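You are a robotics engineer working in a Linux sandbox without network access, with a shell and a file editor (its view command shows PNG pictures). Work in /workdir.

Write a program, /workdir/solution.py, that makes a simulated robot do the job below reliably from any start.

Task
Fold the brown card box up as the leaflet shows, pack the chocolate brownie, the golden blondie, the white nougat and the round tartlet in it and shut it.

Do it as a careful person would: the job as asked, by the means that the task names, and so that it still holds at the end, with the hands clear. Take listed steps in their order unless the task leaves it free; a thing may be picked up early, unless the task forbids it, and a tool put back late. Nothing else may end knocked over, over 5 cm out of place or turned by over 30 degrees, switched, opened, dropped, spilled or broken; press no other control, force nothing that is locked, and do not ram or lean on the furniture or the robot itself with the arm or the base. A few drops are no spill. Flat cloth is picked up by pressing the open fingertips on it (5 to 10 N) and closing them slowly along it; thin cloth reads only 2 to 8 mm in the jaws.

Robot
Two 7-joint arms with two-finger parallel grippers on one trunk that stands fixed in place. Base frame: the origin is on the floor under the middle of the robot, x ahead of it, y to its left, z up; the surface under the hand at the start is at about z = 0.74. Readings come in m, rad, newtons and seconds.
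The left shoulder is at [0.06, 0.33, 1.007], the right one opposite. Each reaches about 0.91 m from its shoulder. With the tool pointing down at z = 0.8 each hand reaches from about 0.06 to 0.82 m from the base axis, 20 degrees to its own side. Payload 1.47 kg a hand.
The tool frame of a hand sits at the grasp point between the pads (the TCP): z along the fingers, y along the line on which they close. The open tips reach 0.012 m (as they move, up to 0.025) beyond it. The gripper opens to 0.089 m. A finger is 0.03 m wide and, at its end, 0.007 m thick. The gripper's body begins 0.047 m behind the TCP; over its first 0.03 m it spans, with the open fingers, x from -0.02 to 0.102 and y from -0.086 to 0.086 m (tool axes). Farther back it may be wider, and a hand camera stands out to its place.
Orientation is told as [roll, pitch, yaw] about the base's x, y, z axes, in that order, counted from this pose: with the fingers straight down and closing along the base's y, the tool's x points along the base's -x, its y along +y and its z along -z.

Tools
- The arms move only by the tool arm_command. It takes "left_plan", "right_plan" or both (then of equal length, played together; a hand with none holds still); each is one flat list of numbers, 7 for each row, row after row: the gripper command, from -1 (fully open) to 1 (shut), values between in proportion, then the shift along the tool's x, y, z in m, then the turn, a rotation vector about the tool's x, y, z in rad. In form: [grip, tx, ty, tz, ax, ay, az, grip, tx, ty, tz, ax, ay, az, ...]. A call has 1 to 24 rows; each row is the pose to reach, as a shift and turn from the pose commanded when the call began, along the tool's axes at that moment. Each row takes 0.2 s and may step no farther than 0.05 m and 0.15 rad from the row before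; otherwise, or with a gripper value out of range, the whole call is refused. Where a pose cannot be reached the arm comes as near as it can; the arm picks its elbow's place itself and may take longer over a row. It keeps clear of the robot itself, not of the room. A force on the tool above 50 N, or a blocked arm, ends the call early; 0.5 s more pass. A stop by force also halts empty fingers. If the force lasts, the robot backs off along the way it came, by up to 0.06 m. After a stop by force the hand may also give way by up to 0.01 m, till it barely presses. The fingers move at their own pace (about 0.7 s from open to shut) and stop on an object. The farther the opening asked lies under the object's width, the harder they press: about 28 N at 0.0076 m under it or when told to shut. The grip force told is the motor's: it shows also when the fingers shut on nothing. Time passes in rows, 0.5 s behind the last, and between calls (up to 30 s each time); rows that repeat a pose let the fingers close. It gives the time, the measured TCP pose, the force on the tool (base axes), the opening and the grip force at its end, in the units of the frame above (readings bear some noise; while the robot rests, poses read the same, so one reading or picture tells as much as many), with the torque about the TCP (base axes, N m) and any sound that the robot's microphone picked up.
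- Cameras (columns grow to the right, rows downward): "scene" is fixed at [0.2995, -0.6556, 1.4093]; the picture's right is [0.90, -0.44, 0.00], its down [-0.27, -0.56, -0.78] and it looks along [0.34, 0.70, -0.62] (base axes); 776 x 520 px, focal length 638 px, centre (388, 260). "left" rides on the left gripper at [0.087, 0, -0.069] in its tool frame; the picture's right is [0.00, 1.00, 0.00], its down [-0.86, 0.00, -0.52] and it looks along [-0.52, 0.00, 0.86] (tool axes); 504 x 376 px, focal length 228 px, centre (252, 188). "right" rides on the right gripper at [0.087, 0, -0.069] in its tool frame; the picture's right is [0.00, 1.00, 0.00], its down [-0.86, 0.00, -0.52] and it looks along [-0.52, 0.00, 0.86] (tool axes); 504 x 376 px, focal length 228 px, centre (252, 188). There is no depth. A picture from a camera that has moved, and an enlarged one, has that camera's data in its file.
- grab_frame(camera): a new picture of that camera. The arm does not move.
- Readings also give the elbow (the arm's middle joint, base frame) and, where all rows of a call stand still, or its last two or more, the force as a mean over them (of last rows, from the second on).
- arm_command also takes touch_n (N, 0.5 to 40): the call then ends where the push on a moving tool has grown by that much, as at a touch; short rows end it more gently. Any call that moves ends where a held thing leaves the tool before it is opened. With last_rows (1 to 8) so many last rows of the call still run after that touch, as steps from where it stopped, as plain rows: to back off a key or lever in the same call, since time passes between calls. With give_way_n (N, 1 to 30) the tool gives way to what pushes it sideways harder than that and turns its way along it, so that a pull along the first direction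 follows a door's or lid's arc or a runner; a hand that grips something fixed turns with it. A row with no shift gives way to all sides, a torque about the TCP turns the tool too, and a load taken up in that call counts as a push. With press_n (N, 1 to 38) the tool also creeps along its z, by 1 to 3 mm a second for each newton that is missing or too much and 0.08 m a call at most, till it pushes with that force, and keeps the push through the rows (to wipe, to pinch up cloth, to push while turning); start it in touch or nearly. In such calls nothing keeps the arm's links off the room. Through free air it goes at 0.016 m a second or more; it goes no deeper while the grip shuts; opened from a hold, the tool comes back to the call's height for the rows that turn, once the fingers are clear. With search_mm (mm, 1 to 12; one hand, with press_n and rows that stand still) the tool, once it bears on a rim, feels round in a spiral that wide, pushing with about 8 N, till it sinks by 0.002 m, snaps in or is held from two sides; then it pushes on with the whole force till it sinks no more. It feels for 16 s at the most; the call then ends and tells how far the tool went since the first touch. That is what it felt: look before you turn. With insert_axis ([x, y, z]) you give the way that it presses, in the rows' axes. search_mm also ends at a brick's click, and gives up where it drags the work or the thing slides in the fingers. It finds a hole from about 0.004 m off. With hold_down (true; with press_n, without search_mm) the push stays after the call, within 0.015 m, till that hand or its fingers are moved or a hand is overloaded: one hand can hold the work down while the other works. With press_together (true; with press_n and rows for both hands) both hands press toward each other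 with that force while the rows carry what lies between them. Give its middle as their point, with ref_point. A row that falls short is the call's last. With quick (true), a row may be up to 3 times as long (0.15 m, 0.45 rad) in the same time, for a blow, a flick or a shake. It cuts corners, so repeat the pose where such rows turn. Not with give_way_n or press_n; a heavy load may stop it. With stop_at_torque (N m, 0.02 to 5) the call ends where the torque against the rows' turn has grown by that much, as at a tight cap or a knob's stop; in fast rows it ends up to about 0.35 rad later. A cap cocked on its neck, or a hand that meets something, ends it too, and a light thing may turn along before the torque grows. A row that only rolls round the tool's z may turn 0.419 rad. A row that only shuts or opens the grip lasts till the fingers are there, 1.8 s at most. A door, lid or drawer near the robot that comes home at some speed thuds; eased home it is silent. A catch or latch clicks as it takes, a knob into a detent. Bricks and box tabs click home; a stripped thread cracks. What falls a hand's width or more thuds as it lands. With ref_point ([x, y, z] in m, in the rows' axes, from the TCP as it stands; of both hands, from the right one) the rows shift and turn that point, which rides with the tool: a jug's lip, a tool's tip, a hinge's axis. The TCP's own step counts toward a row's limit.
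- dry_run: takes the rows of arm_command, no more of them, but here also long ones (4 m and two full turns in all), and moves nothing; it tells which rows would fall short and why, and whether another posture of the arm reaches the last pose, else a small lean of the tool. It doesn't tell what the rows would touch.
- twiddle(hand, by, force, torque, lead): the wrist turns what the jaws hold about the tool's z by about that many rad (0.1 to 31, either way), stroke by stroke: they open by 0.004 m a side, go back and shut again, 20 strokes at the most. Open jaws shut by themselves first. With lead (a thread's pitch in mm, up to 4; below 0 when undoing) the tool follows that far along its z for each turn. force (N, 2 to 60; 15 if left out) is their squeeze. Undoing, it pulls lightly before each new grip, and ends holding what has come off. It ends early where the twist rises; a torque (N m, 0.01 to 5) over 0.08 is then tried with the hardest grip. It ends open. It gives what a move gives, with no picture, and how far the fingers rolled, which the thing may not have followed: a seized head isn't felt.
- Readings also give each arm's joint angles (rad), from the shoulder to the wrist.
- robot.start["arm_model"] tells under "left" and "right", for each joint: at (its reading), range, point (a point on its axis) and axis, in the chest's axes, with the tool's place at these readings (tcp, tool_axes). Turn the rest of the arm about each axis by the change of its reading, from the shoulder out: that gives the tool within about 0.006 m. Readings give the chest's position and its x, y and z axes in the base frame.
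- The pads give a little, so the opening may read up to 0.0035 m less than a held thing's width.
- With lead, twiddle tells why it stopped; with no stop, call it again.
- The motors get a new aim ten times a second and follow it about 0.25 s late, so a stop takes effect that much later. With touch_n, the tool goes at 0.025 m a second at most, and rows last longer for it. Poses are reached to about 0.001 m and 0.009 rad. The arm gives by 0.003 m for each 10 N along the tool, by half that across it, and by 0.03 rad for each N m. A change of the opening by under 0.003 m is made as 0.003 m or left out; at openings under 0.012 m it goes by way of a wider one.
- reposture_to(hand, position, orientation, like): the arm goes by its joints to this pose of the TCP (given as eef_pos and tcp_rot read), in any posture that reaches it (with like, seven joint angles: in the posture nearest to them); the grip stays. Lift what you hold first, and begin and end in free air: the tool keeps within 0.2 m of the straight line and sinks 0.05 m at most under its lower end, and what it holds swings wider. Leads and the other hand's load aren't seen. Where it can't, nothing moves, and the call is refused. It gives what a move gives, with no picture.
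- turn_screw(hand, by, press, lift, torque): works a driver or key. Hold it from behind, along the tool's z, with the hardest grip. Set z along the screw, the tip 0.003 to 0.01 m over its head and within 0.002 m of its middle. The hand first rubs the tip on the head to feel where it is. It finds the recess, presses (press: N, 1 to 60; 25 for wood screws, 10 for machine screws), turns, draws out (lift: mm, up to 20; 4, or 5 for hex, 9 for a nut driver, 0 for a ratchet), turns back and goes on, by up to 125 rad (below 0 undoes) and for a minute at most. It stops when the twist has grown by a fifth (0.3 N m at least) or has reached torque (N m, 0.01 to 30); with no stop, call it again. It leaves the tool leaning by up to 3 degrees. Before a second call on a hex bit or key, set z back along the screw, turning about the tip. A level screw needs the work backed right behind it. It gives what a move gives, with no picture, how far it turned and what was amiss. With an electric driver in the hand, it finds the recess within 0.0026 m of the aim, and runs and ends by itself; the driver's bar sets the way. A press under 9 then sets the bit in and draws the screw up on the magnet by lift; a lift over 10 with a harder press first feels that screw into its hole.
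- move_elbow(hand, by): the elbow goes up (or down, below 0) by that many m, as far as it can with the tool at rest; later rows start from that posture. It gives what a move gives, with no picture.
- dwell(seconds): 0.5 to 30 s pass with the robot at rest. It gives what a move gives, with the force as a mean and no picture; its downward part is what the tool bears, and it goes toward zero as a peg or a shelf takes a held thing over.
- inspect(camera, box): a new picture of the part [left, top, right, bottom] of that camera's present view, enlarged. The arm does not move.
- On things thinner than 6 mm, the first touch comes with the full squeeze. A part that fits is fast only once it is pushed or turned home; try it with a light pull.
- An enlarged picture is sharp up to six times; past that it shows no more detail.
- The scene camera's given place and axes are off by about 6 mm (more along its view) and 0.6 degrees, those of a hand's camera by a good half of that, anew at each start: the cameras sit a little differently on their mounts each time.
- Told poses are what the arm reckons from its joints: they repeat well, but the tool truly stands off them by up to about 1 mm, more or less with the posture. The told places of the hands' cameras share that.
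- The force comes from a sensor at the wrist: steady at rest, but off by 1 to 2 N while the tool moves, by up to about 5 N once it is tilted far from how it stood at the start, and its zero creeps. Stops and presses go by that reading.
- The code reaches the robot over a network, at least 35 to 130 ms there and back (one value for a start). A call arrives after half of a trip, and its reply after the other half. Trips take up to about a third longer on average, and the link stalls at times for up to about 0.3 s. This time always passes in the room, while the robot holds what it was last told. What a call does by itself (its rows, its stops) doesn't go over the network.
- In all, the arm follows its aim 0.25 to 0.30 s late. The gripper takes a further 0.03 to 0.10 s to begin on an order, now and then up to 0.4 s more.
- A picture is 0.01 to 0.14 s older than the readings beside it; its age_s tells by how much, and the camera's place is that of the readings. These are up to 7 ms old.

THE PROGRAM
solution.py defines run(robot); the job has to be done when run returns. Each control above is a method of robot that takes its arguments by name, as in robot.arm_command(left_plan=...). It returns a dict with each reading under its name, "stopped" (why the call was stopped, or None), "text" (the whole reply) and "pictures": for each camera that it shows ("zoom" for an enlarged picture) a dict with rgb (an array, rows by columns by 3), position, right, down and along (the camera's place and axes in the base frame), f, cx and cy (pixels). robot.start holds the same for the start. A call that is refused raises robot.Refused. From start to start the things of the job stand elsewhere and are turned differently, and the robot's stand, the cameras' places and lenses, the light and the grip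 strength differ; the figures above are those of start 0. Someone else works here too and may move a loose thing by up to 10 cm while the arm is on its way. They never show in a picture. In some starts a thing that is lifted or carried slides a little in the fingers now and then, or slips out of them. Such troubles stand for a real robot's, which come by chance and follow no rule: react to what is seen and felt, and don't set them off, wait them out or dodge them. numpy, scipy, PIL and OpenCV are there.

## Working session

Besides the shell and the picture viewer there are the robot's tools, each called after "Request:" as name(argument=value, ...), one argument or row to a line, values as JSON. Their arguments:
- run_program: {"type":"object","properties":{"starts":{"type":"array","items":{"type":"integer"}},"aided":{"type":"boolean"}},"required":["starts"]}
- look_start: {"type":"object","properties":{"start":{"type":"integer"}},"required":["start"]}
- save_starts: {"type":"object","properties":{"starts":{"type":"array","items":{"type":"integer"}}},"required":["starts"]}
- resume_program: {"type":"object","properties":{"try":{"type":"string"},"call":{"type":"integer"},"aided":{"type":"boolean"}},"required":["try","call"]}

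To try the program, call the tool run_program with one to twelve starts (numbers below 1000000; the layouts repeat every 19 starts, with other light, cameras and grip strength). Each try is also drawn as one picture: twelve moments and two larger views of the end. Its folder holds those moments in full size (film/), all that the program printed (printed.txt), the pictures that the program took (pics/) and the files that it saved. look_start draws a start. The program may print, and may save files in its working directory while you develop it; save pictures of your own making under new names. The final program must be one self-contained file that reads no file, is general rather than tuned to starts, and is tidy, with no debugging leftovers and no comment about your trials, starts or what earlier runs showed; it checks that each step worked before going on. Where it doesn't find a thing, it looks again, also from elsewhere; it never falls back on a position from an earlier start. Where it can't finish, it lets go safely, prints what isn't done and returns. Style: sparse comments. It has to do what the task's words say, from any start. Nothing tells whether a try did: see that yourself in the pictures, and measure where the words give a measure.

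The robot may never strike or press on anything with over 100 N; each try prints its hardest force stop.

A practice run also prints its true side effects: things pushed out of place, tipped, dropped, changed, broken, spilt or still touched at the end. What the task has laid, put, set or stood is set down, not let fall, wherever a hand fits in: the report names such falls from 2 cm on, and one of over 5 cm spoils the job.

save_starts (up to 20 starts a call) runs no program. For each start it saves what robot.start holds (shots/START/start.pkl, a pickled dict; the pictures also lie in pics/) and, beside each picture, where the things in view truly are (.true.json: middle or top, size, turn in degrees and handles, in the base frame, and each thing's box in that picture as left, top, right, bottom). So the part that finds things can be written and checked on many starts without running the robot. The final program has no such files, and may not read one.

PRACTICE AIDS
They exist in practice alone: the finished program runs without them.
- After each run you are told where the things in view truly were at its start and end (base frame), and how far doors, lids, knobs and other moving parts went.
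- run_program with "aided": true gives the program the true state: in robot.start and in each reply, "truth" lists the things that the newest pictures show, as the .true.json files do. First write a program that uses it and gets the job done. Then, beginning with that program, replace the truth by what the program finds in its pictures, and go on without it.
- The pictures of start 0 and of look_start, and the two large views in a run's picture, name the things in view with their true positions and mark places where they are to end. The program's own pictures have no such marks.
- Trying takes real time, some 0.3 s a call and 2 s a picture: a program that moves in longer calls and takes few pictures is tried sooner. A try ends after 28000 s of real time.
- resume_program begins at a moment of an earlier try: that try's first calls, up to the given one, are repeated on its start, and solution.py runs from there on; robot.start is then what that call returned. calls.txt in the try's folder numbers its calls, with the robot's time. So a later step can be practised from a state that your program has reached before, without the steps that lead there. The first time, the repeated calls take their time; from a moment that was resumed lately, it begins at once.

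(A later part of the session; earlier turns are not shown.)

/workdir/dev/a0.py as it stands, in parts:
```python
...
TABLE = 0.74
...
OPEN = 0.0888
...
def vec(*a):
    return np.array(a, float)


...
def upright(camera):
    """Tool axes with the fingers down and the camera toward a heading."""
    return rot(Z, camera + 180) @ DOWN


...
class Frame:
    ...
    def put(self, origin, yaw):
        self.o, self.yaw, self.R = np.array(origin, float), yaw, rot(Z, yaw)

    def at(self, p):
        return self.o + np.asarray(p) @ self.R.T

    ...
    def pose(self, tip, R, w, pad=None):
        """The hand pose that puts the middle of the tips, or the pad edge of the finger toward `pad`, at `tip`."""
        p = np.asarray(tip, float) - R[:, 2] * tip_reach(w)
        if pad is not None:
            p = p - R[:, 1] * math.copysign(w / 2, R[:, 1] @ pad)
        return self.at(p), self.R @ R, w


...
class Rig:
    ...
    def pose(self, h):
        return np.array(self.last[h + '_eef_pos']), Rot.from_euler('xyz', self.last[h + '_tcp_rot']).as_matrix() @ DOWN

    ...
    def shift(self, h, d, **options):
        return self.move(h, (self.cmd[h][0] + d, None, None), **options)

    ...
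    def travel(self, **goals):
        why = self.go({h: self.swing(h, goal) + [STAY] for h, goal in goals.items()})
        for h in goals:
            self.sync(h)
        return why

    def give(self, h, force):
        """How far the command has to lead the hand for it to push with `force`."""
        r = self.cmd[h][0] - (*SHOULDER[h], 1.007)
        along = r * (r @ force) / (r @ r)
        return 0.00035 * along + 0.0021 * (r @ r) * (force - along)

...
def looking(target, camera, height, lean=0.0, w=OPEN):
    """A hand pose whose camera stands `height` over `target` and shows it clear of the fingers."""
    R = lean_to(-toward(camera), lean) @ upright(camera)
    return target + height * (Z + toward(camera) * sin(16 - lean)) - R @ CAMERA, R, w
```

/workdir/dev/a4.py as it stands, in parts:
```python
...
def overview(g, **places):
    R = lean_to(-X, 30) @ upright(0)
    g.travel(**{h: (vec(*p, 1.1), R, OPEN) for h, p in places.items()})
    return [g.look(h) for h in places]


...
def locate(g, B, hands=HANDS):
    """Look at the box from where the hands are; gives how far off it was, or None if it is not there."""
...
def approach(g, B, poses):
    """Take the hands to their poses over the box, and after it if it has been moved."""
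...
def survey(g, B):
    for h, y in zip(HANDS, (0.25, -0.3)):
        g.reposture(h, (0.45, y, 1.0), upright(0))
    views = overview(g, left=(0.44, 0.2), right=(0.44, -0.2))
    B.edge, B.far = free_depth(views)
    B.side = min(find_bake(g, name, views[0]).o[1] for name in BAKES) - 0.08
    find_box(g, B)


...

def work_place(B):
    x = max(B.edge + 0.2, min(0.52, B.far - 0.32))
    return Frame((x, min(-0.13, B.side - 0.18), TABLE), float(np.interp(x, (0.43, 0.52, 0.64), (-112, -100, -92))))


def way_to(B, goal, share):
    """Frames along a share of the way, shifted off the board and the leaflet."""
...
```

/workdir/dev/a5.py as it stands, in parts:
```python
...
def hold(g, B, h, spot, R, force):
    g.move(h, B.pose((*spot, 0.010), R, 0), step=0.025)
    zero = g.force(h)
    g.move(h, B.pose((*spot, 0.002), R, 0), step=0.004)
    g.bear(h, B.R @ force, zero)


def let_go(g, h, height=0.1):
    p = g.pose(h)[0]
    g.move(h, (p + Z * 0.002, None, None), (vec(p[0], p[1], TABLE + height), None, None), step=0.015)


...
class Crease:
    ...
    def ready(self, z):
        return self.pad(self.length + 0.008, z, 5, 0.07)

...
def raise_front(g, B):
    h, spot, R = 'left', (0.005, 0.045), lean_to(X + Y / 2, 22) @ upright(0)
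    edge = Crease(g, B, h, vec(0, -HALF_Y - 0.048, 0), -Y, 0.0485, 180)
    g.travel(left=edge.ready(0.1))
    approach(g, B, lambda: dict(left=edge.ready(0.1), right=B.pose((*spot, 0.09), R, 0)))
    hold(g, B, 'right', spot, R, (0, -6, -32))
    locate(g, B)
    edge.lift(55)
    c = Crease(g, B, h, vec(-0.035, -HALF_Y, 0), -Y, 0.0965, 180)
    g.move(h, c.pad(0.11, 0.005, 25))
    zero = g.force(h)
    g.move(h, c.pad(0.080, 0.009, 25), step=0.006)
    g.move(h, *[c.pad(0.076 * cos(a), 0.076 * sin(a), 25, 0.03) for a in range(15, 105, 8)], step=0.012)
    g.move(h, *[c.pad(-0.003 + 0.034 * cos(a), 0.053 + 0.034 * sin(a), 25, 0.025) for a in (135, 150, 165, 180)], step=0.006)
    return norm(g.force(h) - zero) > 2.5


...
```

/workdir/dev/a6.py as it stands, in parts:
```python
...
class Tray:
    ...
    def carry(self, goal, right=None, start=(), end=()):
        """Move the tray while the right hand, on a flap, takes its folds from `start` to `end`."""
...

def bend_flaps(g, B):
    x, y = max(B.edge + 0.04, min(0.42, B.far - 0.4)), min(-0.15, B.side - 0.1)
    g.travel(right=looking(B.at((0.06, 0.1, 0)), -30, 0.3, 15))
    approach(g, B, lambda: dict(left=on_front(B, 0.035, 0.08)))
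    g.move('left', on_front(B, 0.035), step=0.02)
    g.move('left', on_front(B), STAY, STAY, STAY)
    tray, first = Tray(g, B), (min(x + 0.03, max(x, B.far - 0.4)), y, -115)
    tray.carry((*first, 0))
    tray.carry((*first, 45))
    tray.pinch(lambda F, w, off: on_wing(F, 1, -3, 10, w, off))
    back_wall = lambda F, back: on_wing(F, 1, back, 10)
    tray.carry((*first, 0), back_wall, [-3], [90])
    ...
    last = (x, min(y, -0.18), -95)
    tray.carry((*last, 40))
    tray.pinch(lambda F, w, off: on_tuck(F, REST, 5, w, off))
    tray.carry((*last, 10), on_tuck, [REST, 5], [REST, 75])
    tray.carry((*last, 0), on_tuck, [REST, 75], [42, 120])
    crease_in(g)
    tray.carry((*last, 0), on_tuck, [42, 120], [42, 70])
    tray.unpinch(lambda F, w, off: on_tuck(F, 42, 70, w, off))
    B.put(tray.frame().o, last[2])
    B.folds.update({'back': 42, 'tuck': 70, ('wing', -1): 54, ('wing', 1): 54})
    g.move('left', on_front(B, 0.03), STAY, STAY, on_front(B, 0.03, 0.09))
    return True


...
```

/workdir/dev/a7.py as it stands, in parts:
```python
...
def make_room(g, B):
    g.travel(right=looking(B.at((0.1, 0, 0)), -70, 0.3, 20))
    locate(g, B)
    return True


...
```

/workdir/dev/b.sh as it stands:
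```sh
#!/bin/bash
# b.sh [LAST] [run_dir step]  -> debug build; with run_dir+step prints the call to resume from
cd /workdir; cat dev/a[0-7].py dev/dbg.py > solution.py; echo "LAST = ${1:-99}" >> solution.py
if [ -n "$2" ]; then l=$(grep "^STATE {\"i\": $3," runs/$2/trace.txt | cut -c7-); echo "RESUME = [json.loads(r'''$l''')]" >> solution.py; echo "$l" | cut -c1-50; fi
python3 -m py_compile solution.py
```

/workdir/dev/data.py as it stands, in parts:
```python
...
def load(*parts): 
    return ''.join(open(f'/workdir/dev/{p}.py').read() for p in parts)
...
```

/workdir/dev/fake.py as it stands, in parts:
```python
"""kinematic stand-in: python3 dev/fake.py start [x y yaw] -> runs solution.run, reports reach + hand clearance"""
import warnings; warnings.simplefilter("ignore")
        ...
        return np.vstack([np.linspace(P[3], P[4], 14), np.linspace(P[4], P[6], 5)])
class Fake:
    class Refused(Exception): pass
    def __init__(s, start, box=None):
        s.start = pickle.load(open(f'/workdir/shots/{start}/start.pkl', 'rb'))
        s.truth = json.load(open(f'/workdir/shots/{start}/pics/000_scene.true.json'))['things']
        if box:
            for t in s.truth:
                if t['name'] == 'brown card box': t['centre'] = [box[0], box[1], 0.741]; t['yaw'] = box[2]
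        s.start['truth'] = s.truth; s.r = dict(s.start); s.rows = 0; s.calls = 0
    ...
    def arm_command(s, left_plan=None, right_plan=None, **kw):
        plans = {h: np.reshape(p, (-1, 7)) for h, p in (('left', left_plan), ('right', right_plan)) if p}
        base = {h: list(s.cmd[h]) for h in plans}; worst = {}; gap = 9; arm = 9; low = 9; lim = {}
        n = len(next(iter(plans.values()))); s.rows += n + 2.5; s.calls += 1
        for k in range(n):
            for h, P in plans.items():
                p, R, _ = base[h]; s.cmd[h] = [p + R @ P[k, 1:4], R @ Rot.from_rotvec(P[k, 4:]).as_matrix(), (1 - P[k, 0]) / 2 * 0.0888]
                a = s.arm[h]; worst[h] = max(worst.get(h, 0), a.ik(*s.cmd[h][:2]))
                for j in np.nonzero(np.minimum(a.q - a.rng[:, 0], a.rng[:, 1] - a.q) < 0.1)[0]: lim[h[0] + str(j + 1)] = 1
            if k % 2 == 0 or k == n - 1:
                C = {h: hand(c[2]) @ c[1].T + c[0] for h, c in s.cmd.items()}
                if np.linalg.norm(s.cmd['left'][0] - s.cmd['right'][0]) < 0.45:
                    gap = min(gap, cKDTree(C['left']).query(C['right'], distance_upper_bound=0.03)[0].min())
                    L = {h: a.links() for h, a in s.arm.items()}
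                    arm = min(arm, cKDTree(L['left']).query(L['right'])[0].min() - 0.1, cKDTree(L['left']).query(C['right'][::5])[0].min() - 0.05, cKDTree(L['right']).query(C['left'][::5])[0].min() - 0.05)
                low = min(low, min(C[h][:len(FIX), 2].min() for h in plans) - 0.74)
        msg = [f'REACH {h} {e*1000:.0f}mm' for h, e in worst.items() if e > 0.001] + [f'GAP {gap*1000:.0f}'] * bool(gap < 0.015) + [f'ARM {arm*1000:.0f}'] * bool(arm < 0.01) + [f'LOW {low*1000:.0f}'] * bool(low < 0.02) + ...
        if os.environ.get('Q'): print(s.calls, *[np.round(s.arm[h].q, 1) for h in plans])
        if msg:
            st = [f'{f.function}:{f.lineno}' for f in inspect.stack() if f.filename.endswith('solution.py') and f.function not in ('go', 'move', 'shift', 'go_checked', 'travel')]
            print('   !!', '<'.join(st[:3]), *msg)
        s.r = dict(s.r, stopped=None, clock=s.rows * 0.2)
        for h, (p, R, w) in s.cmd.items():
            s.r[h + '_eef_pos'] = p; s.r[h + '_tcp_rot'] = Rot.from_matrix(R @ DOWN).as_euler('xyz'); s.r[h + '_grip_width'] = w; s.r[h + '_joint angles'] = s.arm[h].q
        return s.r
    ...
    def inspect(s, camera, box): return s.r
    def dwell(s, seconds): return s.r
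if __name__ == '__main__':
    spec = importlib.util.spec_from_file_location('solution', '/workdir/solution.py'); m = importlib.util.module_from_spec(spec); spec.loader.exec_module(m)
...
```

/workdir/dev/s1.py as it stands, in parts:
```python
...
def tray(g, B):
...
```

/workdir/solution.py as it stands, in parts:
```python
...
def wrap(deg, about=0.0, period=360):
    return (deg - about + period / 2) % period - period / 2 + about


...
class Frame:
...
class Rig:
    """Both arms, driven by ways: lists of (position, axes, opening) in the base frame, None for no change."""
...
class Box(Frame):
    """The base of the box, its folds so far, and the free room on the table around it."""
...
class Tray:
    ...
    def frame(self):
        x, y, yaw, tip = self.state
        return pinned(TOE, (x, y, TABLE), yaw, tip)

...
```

```bash
cd /workdir; python3 - <<'E'
s=open('dev/fake.py').read()
i=s.index("if __name__ == '__main__':")
s=s[:i]+'''EDGE = [.34, .294, .398, .294, .298, .394, .394, .28, .295, .23, .444, .23, .35, .25, .30, .30, .23, .398, .29]
if __name__ == '__main__':
    import glob, types
    st = int(sys.argv[1]); steps = eval(sys.argv[2]) if len(sys.argv) > 2 else range(99)
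    m = types.ModuleType('m'); open('/tmp/solution.py', 'w').write(src := ''.join(open(f).read() for f in sorted(glob.glob('/workdir/dev/a[0-7].py'))))
    exec(compile(src, '/tmp/solution.py', 'exec'), m.__dict__)
    T = {t['name']: t for f in glob.glob(f'/workdir/shots/{st}/pics/*.true.json') for t in json.load(open(f))['things']}
    b = T['brown card box']; now = [m.Frame((*b['centre'][:2], .74), m.wrap(b['yaw'], -100))]
    m.Rig.bear = lambda self, h, force, *a, **k: force; m.Rig.look = lambda *a: None; m.Rig.squeeze = lambda *a: 3
    m.Rig.width = lambda g, h: g.last[h + '_grip_width'] or (0.01 if h == 'left' else 0.003)
    flip = [0]
    def force(g, h):
        f = inspect.stack(0)[1]; flip[0] += 1
        return np.array([0, 0, 8.0 * (f.function != 'drag' or 'zero' in f.frame.f_locals)]) * (1 if f.function == 'drag' else flip[0] % 2)
    m.Rig.force = force; m.locate = lambda *a, **k: 0; m.free_depth = lambda v: (EDGE[st], EDGE[st] + 0.53)
    m.spot_bake = lambda v, n, *a, **k: (m.Frame((*T[n]['centre'][:2], .75), T[n]['yaw']), 1) if n in T else (m.Frame((.6, .1, .75), 0), 1)
    m.search = lambda *a: None; m.refine = lambda *a: (now[0], 1); m.fit_mounts = lambda v, B: (now[0], {h: 0 for h in m.HANDS}, 1)
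    ps = m.pick_spots
    def pick(B, frames):
        r = ps(B, frames)
        if r: now[0] = frames[-1]; print('   drag', np.round(r[0][:2], 2), np.round(r[1][:2], 2), '->', np.round(frames[-1].o[:2], 3), round(frames[-1].yaw))
        return r
    m.pick_spots = pick
    r = Fake(st); r.start['text'] = 'heard: click, click'; r.r['text'] = r.start['text']
    g, B = m.Rig(r), m.Box(); print('start', st)
    for i, (title, step, *args) in enumerate(m.STEPS):
        if i > max(steps): break
        QUIET[0] = i not in steps
        try: step(g, B, *args)
        except m.Failed as e: print('   FAILED', title, e); break
    print('   time', round(r.rows * 0.2), 'calls', r.calls)
'''
s=s.replace("class Fake:","QUIET = [False]\nclass Fake:").replace("        if msg:\n","        if msg and not QUIET[0]:\n").replace("'go_checked', 'travel')","'travel', '<lambda>', 'approach')").replace("*st[:3]","*st[:2]")
open('dev/fake.py','w').write(s)
E
time (for s in $(seq 0 18); do python3 dev/fake.py $s "[0]" ; done 2>&1 | cut -c1-130)
```

```text
start 0
   drag [-0.11 -0.1 ] [0.1 0.2] -> [ 0.54 -0.16] -99
   time 40 calls 24
start 1
   drag [ 0.   -0.15] [0.1 0.2] -> [ 0.504 -0.144] -102
   time 45 calls 23
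start 2
   drag [-0.11 -0.1 ] [0.11 0.1 ] -> [ 0.598 -0.13 ] -95
   time 40 calls 23
start 3
   drag [-0.11 -0.1 ] [0.1 0.2] -> [ 0.504 -0.13 ] -102
   time 40 calls 23
start 4
   drag [ 0.   -0.15] [0.1 0.2] -> [ 0.508 -0.13 ] -102
   time 42 calls 23
start 5
   drag [-0.11 -0.1 ] [0.11 0.1 ] -> [ 0.594 -0.13 ] -95
   time 43 calls 24
start 6
   drag [ 0.   -0.15] [-0.11  0.1 ] -> [ 0.573 -0.132] -124
   drag [-0.11 -0.1 ] [0.11 0.1 ] -> [ 0.594 -0.13 ] -95
   time 60 calls 36
start 7
   drag [ 0.   -0.15] [0.1 0.2] -> [ 0.49  -0.181] -104
   time 45 calls 23
start 8
   drag [-0.11  0.1 ] [ 0.11 -0.1 ] -> [ 0.505 -0.138] -102
   time 44 calls 23
start 9
   drag [-0.11 -0.1 ] [0.   0.28] -> [ 0.44 -0.13] -111
   time 45 calls 24
start 10
   drag [ 0.   -0.15] [0.11 0.1 ] -> [ 0.644 -0.13 ] -92
   time 43 calls 23
start 11
   drag [ 0.   -0.15] [0.1 0.2] -> [ 0.44  -0.161] -111
   time 41 calls 23
start 12
   drag [-0.11 -0.1 ] [0.1 0.2] -> [ 0.55  -0.225] -98
   time 41 calls 24
start 13
   drag [-0.11 -0.1 ] [0.11 0.1 ] -> [ 0.46  -0.171] -108
   time 42 calls 24
start 14
   drag [-0.11 -0.1 ] [0.1 0.2] -> [ 0.51  -0.182] -101
   time 42 calls 24
start 15
   drag [-0.11 -0.1 ] [0.1 0.2] -> [ 0.51  -0.181] -101
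   time 42 calls 23
start 16
   drag [ 0.   -0.15] [0.1 0.2] -> [ 0.44  -0.206] -111
   time 44 calls 24
start 17
   drag [-0.11 -0.1 ] [0.11 0.1 ] -> [ 0.598 -0.17 ] -95
   time 41 calls 24
start 18
   drag [-0.11 -0.1 ] [0.11 0.1 ] -> [ 0.5  -0.13] -103
   time 42 calls 24
real	0m28.770s
user	0m30.370s
sys	0m1.336s
```

```bash
cd /workdir; for s in 0 10 16 12 2; do python3 dev/fake.py $s "range(1,99)" ; done 2>&1 | cut -c1-130
```

```text
start 0
   drag [-0.11 -0.1 ] [0.1 0.2] -> [ 0.54 -0.16] -99
   !! roll_front:794<front_wall:1049 GAP 14
   !! bend_flaps:882 GAP 1
   !! carry:855<bend_flaps:888 LOW 16
   !! carry:855<bend_flaps:891 LOW 19
   !! carry:855<bend_flaps:902 ARM -2
   !! make_room:1060 GAP 5
   !! overview:475<find_bake:528<hover_over:931 GAP 2
   !! pack_bake:957 GAP 0 ARM -45
   !! pack_bake:963 GAP 1 ARM -43
   !! pack_bake:965 GAP 1 ARM -38
   !! pack_bake:966 GAP 1 ARM -31
   !! pack_bake:967 GAP 1 ARM -43
   !! overview:475<find_bake:528<hover_over:931 GAP 0 ARM -45
   !! pack_bake:957 GAP 0 ARM -36
   !! pack_bake:963 GAP 0 ARM -44
   !! pack_bake:965 GAP 0 ARM -41
   !! pack_bake:966 GAP 0 ARM -33
   !! pack_bake:967 GAP 0 ARM -52
   !! overview:475<find_bake:528<hover_over:931 GAP 1 ARM -43
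   !! pack_bake:957 GAP 1 ARM -45
   !! pack_bake:963 GAP 0 ARM -41
   !! pack_bake:965 GAP 0 ARM -37
   !! pack_bake:966 GAP 0 ARM -23
   !! pack_bake:967 GAP 0 ARM -46
   !! overview:475<find_bake:528<hover_over:931 GAP 1 ARM -42
   !! pack_bake:957 GAP 1 ARM -40
   !! pack_bake:963 GAP 0 ARM -46
   !! pack_bake:965 GAP 0 ARM -38
   !! pack_bake:966 GAP 1 ARM -26
   !! pack_bake:967 GAP 1 ARM -45
   !! raise_lid:988<wings_in:998 GAP 1
   !! tuck_in:1038 GAP 12 ARM -20
   !! tuck_in:1040 GAP 11 ARM -18
   !! tuck_in:1043 ARM 5
   !! overview:475<finish:1066 GAP 1
   time 393 calls 201
start 10
   drag [ 0.   -0.15] [0.11 0.1 ] -> [ 0.644 -0.13 ] -92
   !! fold_ear:731<fold_ears:745 REACH left 20mm
   !! fold_ear:732<fold_ears:745 REACH left 27mm
   !! fold_ear:733<fold_ears:745 REACH left 42mm LIM ['l3']
   !! fold_ear:734<fold_ears:745 REACH left 30mm
   !! fold_ear:736<fold_ears:745 REACH left 25mm
   !! fold_ears:742 REACH left 19mm
   !! roll_front:794<front_wall:1049 GAP 14
   !! bend_flaps:882 GAP 2 ARM 5
   !! carry:855<bend_flaps:888 LOW 16
   !! carry:855<bend_flaps:891 LOW 19
   !! make_room:1060 GAP 5
   !! overview:475<find_bake:528<hover_over:931 GAP 4
   !! pack_bake:957 GAP 0 ARM -45
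   !! pack_bake:963 GAP 1 ARM -43
   !! pack_bake:965 GAP 1 ARM -37
   !! pack_bake:966 GAP 1 ARM -29
   !! pack_bake:967 GAP 1 ARM -43
   !! overview:475<find_bake:528<hover_over:931 GAP 1 ARM -43
   !! pack_bake:957 GAP 0 ARM -46
   !! pack_bake:963 GAP 0 ARM -46
   !! pack_bake:965 GAP 0 ARM -39
   !! pack_bake:966 GAP 0 ARM -31
   !! pack_bake:967 GAP 0 ARM -47
   !! overview:475<find_bake:528<hover_over:931 GAP 1 ARM -44
   !! pack_bake:957 GAP 0 ARM -43
   !! pack_bake:963 GAP 0 ARM -45
   !! pack_bake:965 GAP 0 ARM -37
   !! pack_bake:966 GAP 0 ARM -24
   !! pack_bake:967 GAP 0 ARM -46
   !! overview:475<find_bake:528<hover_over:931 GAP 1 ARM -44
   !! pack_bake:957 GAP 1 ARM -40
   !! pack_bake:963 GAP 0 ARM -46
   !! pack_bake:965 GAP 0 ARM -38
   !! pack_bake:966 GAP 1 ARM -26
   !! pack_bake:967 GAP 1 ARM -45
   !! raise_lid:988<wings_in:998 REACH right 21mm GAP 1 ARM 6
   !! raise_lid:989<wings_in:998 REACH right 19mm
   !! raise_lid:990<wings_in:998 REACH right 12mm
   !! tuck_in:1038 GAP 12 ARM -22
   !! tuck_in:1040 GAP 11 ARM -21
   !! tuck_in:1043 ARM 4
   !! overview:475<finish:1066 GAP 2
   time 397 calls 200
start 16
   drag [ 0.   -0.15] [0.1 0.2] -> [ 0.44  -0.206] -111
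   !! raise_front:757<front_wall:1049 ARM -38
   !! raise_front:758<front_wall:1049 ARM -37
   !! hold:640<raise_front:759<front_wall:1049 ARM -47
   !! hold:642<raise_front:759<front_wall:1049 ARM -57
   !! lift:679<raise_front:761<front_wall:1049 ARM -41
   !! lift:681<raise_front:761<front_wall:1049 ARM -12
   !! lift:683<raise_front:761<front_wall:1049 ARM -15
   !! lift:690<raise_front:761<front_wall:1049 ARM -48
   !! lift:692<raise_front:761<front_wall:1049 ARM -45
   !! raise_front:763<front_wall:1049 ARM -17
   !! raise_front:766<front_wall:1049 ARM -32
   !! raise_front:767<front_wall:1049 ARM -34
   !! roll_front:777<front_wall:1049 ARM -10
   !! roll_front:778<front_wall:1049 ARM -2
   !! roll_front:779<front_wall:1049 ARM -4
   !! roll_front:794<front_wall:1049 GAP 14
   !! bend_flaps:882 GAP 4
   !! carry:855<bend_flaps:888 LOW 16
   !! carry:855<bend_flaps:891 LOW 19
   !! make_room:1060 GAP 5
   !! overview:475<find_bake:528<hover_over:931 GAP 3
   !! pack_bake:957 GAP 0 ARM -45
   !! pack_bake:963 GAP 1 ARM -42
   !! pack_bake:965 GAP 1 ARM -38
   !! pack_bake:966 GAP 1 ARM -31
   !! pack_bake:967 GAP 1 ARM -43
   !! overview:475<find_bake:528<hover_over:931 GAP 0 ARM -46
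   !! pack_bake:957 GAP 0 ARM -45
   !! pack_bake:963 GAP 0 ARM -46
   !! pack_bake:965 GAP 0 ARM -39
   !! pack_bake:966 GAP 0 ARM -30
   !! pack_bake:967 GAP 0 ARM -47
   !! overview:475<find_bake:528<hover_over:931 GAP 1 ARM -43
   !! pack_bake:957 GAP 0 ARM -48
   !! pack_bake:963 GAP 0 ARM -45
   !! pack_bake:965 GAP 0 ARM -37
   !! pack_bake:966 GAP 0 ARM -24
   !! pack_bake:967 GAP 0 ARM -46
   !! overview:475<find_bake:528<hover_over:931 GAP 0 ARM -41
   !! pack_bake:957 GAP 1 ARM -43
   !! pack_bake:963 GAP 0 ARM -46
   !! pack_bake:965 GAP 0 ARM -38
   !! pack_bake:966 GAP 1 ARM -26
   !! pack_bake:967 GAP 1 ARM -46
   !! raise_lid:988<wings_in:998 GAP 1
   !! tuck_in:1038 GAP 12 ARM -37
   !! tuck_in:1040 GAP 11 ARM -36
   !! tuck_in:1043 ARM -4
   !! overview:475<finish:1066 GAP 1
   time 396 calls 201
start 12
   drag [-0.11 -0.1 ] [0.1 0.2] -> [ 0.55  -0.225] -98
   !! fold_ear:731<fold_ears:745 REACH left 3mm
   !! fold_ear:732<fold_ears:745 REACH left 20mm
   !! fold_ear:733<fold_ears:745 REACH left 35mm
   !! fold_ear:734<fold_ears:745 REACH left 20mm
   !! fold_ear:736<fold_ears:745 REACH left 11mm
   !! fold_ears:742 REACH left 3mm
   !! roll_front:794<front_wall:1049 GAP 14
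   !! bend_flaps:882 GAP 2
   !! carry:855<bend_flaps:888 LOW 16
   !! carry:855<bend_flaps:891 LOW 19
   !! carry:855<bend_flaps:902 ARM -2
   !! make_room:1060 GAP 5
   !! overview:475<find_bake:528<hover_over:931 GAP 2
   !! pack_bake:957 GAP 0 ARM -43
   !! pack_bake:963 GAP 1 ARM -42
   !! pack_bake:965 GAP 1 ARM -38
   !! pack_bake:966 GAP 1 ARM -31
   !! pack_bake:967 GAP 1 ARM -43
   !! overview:475<find_bake:528<hover_over:931 GAP 0 ARM -45
   !! pack_bake:957 GAP 0 ARM -46
   !! pack_bake:963 GAP 0 ARM -46
   !! pack_bake:965 GAP 0 ARM -39
   !! pack_bake:966 GAP 0 ARM -30
   !! pack_bake:967 GAP 0 ARM -47
   !! overview:475<find_bake:528<hover_over:931 GAP 1 ARM -43
   !! pack_bake:957 GAP 0 ARM -43
   !! pack_bake:963 GAP 0 ARM -45
   !! pack_bake:965 GAP 0 ARM -37
   !! pack_bake:966 GAP 0 ARM -23
   !! pack_bake:967 GAP 0 ARM -46
   !! overview:475<find_bake:528<hover_over:931 GAP 1 ARM -42
   !! pack_bake:957 GAP 1 ARM -40
   !! pack_bake:963 GAP 0 ARM -46
   !! pack_bake:965 GAP 0 ARM -38
   !! pack_bake:966 GAP 1 ARM -26
   !! pack_bake:967 GAP 1 ARM -45
   !! raise_lid:988<wings_in:998 GAP 1
   !! tuck_in:1038 GAP 12 ARM -20
   !! tuck_in:1040 GAP 11 ARM -18
   !! tuck_in:1043 ARM 5
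   !! overview:475<finish:1066 GAP 1
   time 395 calls 202
start 2
   drag [-0.11 -0.1 ] [0.11 0.1 ] -> [ 0.598 -0.13 ] -95
   !! fold_ear:733<fold_ears:745 REACH left 13mm
   !! raise_front:757<front_wall:1049 ARM -44
   !! raise_front:758<front_wall:1049 ARM -44
   !! hold:640<raise_front:759<front_wall:1049 ARM -49
   !! hold:642<raise_front:759<front_wall:1049 ARM -49
   !! lift:679<raise_front:761<front_wall:1049 ARM -48
   !! lift:681<raise_front:761<front_wall:1049 ARM -44
   !! lift:683<raise_front:761<front_wall:1049 ARM -45
   !! lift:690<raise_front:761<front_wall:1049 ARM -45
   !! lift:692<raise_front:761<front_wall:1049 ARM -48
   !! raise_front:763<front_wall:1049 ARM -34
   !! raise_front:765<front_wall:1049 ARM -16
   !! raise_front:766<front_wall:1049 ARM -23
   !! raise_front:767<front_wall:1049 ARM -16
   !! roll_front:777<front_wall:1049 ARM 1
   !! roll_front:794<front_wall:1049 GAP 14
   !! bend_flaps:882 GAP 3 ARM -19
   !! bend_flaps:883 ARM -13
   !! carry:855<bend_flaps:888 LOW 16
   !! pinch:861<bend_flaps:889 LIM ['r1']
   !! pinch:862<bend_flaps:889 LIM ['r1']
   !! carry:855<bend_flaps:891 LOW 19
   !! carry:855<bend_flaps:902 ARM -0
   !! make_room:1060 GAP 5
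   !! overview:475<find_bake:528<hover_over:931 GAP 2
   !! pack_bake:957 GAP 0 ARM -44
   !! pack_bake:963 GAP 1 ARM -42
   !! pack_bake:965 GAP 1 ARM -38
   !! pack_bake:966 GAP 1 ARM -30
   !! pack_bake:967 GAP 1 ARM -43
   !! overview:475<find_bake:528<hover_over:931 GAP 0 ARM -45
   !! pack_bake:957 GAP 0 ARM -46
   !! pack_bake:963 GAP 0 ARM -46
   !! pack_bake:965 GAP 0 ARM -39
   !! pack_bake:966 GAP 0 ARM -30
   !! pack_bake:967 GAP 0 ARM -47
   !! overview:475<find_bake:528<hover_over:931 GAP 1 ARM -42
   !! pack_bake:957 GAP 1 ARM -43
   !! pack_bake:963 GAP 0 ARM -45
   !! pack_bake:965 GAP 0 ARM -37
   !! pack_bake:966 GAP 0 ARM -23
   !! pack_bake:967 GAP 0 ARM -46
   !! overview:475<find_bake:528<hover_over:931 GAP 1 ARM -44
   !! pack_bake:957 GAP 1 ARM -41
   !! pack_bake:963 GAP 0 ARM -46
   !! pack_bake:965 GAP 0 ARM -38
   !! pack_bake:966 GAP 1 ARM -26
   !! pack_bake:967 GAP 1 ARM -45
   !! raise_lid:988<wings_in:998 GAP 1
   !! tuck_in:1038 GAP 12 ARM -22
   !! tuck_in:1040 GAP 11 ARM -20
   !! tuck_in:1043 ARM 4
   !! overview:475<finish:1066 GAP 1
   time 394 calls 200
```

```bash
cd /workdir; python3 - <<'E'
s=open('dev/a4.py').read()
s=s.replace('''def work_place(B):
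    x = max(B.edge + 0.2, min(0.52, B.far - 0.32))
    return Frame((x, min(-0.13, B.side - 0.18), TABLE), float(np.interp(x, (0.43, 0.52, 0.64), (-112, -100, -92))))
''','''def work_place(B):
    """Lid away from the robot and clear of the board, with the far ear in the left arm's reach."""
    x, y = max(B.edge + 0.2, min(0.52, B.far - 0.32)), min(-0.13, B.side - 0.18)
    reach = math.sqrt(0.755 ** 2 - (y - 0.26) ** 2) - 0.08
    return Frame((min(x, max(reach, B.edge + 0.11)), y, TABLE), float(np.interp(x, (0.43, 0.52, 0.64), (-112, -100, -95))))
''')
open('dev/a4.py','w').write(s)
s=open('dev/a5.py').read()
s=s.replace('''    g.travel(left=edge.ready(0.1))
    approach(g, B, lambda: dict(left=edge.ready(0.1), right=B.pose((*spot, 0.09), R, 0)))
''','''    g.travel(left=edge.ready(0.1))
    for _ in range(3):
        approach(g, B, lambda: dict(left=edge.ready(0.1), right=B.pose((*spot, 0.09), R, 0)))
        overhang = B.edge + 0.2 - B.o[0]
        if overhang < 0.012:
            break
        hold(g, B, 'right', spot, R, (0, 0, -8))
        g.shift('right', X * overhang + g.give('right', 3 * X), step=0.012)
        let_go(g, 'right')
        B.put(B.o + X * overhang, B.yaw)
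''')
open('dev/a5.py','w').write(s)
s=open('dev/a6.py').read()
s=s.replace('''    g.travel(right=looking(B.at((0.06, 0.1, 0)), -30, 0.3, 15))
''','''    watch(g, B)
''').replace('''def bend_flaps(g, B):
''','''def watch(g, B):
    """The right hand stands aside where its camera shows the box."""
    g.travel(right=looking(B.o, 70, 0.28, 48))


def bend_flaps(g, B):
''').replace('''    B.put(tray.frame().o, last[2])
''','''    watch(g, tray.frame())
    tray.carry((min(x, max(0.42, B.edge + 0.005)), *last[1:], 0))
    B.put(tray.frame().o, last[2])
''')
open('dev/a6.py','w').write(s)
s=open('dev/a7.py').read()
s=s.replace('''    g.travel(right=looking(B.at((0.1, 0, 0)), -70, 0.3, 20))
''','').replace("    overview(g, left=(0.44, 0.2), right=(0.44, -0.2))\n","    g.travel(left=(vec(0.4, 0.2, 1.05), upright(0), OPEN))\n    watch(g, B)\n    locate(g, B)\n")
open('dev/a7.py','w').write(s)
s=open('dev/fake.py').read()
s=s.replace("""            print('   !!', '<'.join(st[:3]), *msg)""","""            for x in msg:
                k = x.rsplit(' ', 1); v = float(k[1].rstrip('m')) if k[0][:3] != 'LIM' else 0; key = k[0] if k[0][:3] != 'LIM' else x
                v = -v if 'REACH' in key else v
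                if key not in WORST or v < WORST[key][0]: WORST[key] = v, st[0]""").replace("QUIET = [False]","QUIET = [False]; WORST = {}")
s=s.replace("print('   FAILED', title, e); break","print('   FAILED', title, e); break\n        W = {k: v for k, v in WORST.items() if not (k == 'GAP' and v[0] > 10 or k == 'LOW' and v[0] > 12 or k == 'ARM' and v[0] > -5)}; WORST.clear()\n        if W: print('  ', i, *[f'{k} {v[0]:.0f}@{v[1]}' for k, v in W.items()])")
s=s.replace("if r: now[0] = frames[-1]; print(","if r: now[0] = frames[-1]; 0 in steps and print(").replace("    print('   time', round(r.rows * 0.2), 'calls', r.calls)\n","")
s=s.replace("if os.environ.get('Q'): print(s.calls, *[np.round(s.arm[h].q, 1) for h in plans])","if os.environ.get('Q') and not QUIET[0]: print(s.calls, *[np.round(s.arm[h].q, 1) for h in s.arm], *msg)")
open('dev/fake.py','w').write(s)
E
for s in 0 10 16 12 2 9; do python3 dev/fake.py $s "range(1,99)" ; done 2>&1 | cut -c1-170; for s in 0 16; do Q=1 python3 dev/fake.py $s "[5]" | head -9; done
```

```text
start 0
start 10
   13 ARM -40@tuck_in:1055
start 16
   5 ARM -57@hold:644
   13 ARM -47@tuck_in:1057
start 12
   13 ARM -29@tuck_in:1055
start 2
   5 ARM -57@hold:644
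   6 LIM ['r1'] 0@pinch:871
   13 ARM -28@tuck_in:1055
start 9
   5 ARM -26@hold:644
   13 ARM -47@tuck_in:1057
start 0
79 [-1.1 -1.2  1.7  1.7  1.2  1.3  1.7] [-0.1  0.4  0.2  2.  -0.   0.6  0.3]
80 [-1.1 -1.1  1.7  1.7  1.1  1.3  1.7] [0.1 0.4 0.  1.8 0.4 1.  1.6]
81 [-1.1 -1.1  1.7  1.7  1.1  1.3  1.7] [ 0.2  0.6 -0.   1.9  0.5  0.8  1.5]
82 [-1.1 -1.1  1.7  1.7  1.1  1.3  1.7] [ 0.2  0.6 -0.   1.8  0.5  0.8  1.5]
83 [-1.2 -1.2  1.8  1.8  1.2  1.2  1.7] [ 0.2  0.6 -0.   1.8  0.5  0.8  1.5]
84 [-1.2 -1.2  1.9  1.8  1.3  1.1  1.7] [ 0.2  0.6 -0.   1.8  0.5  0.8  1.5]
85 [-1.2 -1.2  1.9  1.7  1.2  1.1  1.7] [ 0.2  0.6 -0.   1.8  0.5  0.8  1.5]
86 [-1.3 -1.2  1.8  1.7  1.2  1.2  1.7] [ 0.2  0.6 -0.   1.8  0.5  0.8  1.5]
start 16
79 [-0.9 -1.1  1.6  1.9  1.1  1.3  1.6] [-1.6 -0.8  1.5  2.4  1.2  1.  -0.5] ARM -38
80 [-0.9 -1.1  1.7  1.9  1.1  1.3  1.7] [-1.7 -0.8  1.6  2.3  1.2  1.4  1.2] ARM -37
81 [-0.9 -1.1  1.7  1.9  1.1  1.3  1.7] [-1.8 -0.9  1.8  2.3  1.4  1.3  1.1] ARM -47
82 [-0.9 -1.1  1.7  1.9  1.1  1.3  1.7] [-1.8 -1.   1.8  2.3  1.4  1.4  1.1] ARM -57
83 [-0.9 -1.2  1.8  1.9  1.2  1.1  1.6] [-1.8 -1.   1.8  2.3  1.4  1.4  1.1] ARM -41
84 [-0.9 -1.2  1.9  1.9  1.3  1.1  1.6] [-1.8 -1.   1.8  2.3  1.4  1.4  1.1] ARM -12
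85 [-1.  -1.2  1.9  1.9  1.3  1.1  1.6] [-1.8 -1.   1.8  2.3  1.4  1.4  1.1] ARM -15
86 [-1.  -1.2  1.8  1.8  1.2  1.2  1.6] [-1.8 -1.   1.8  2.3  1.4  1.4  1.1] ARM -48
```

```bash
cd /workdir; dev/b.sh
```

```text
(no output)
```

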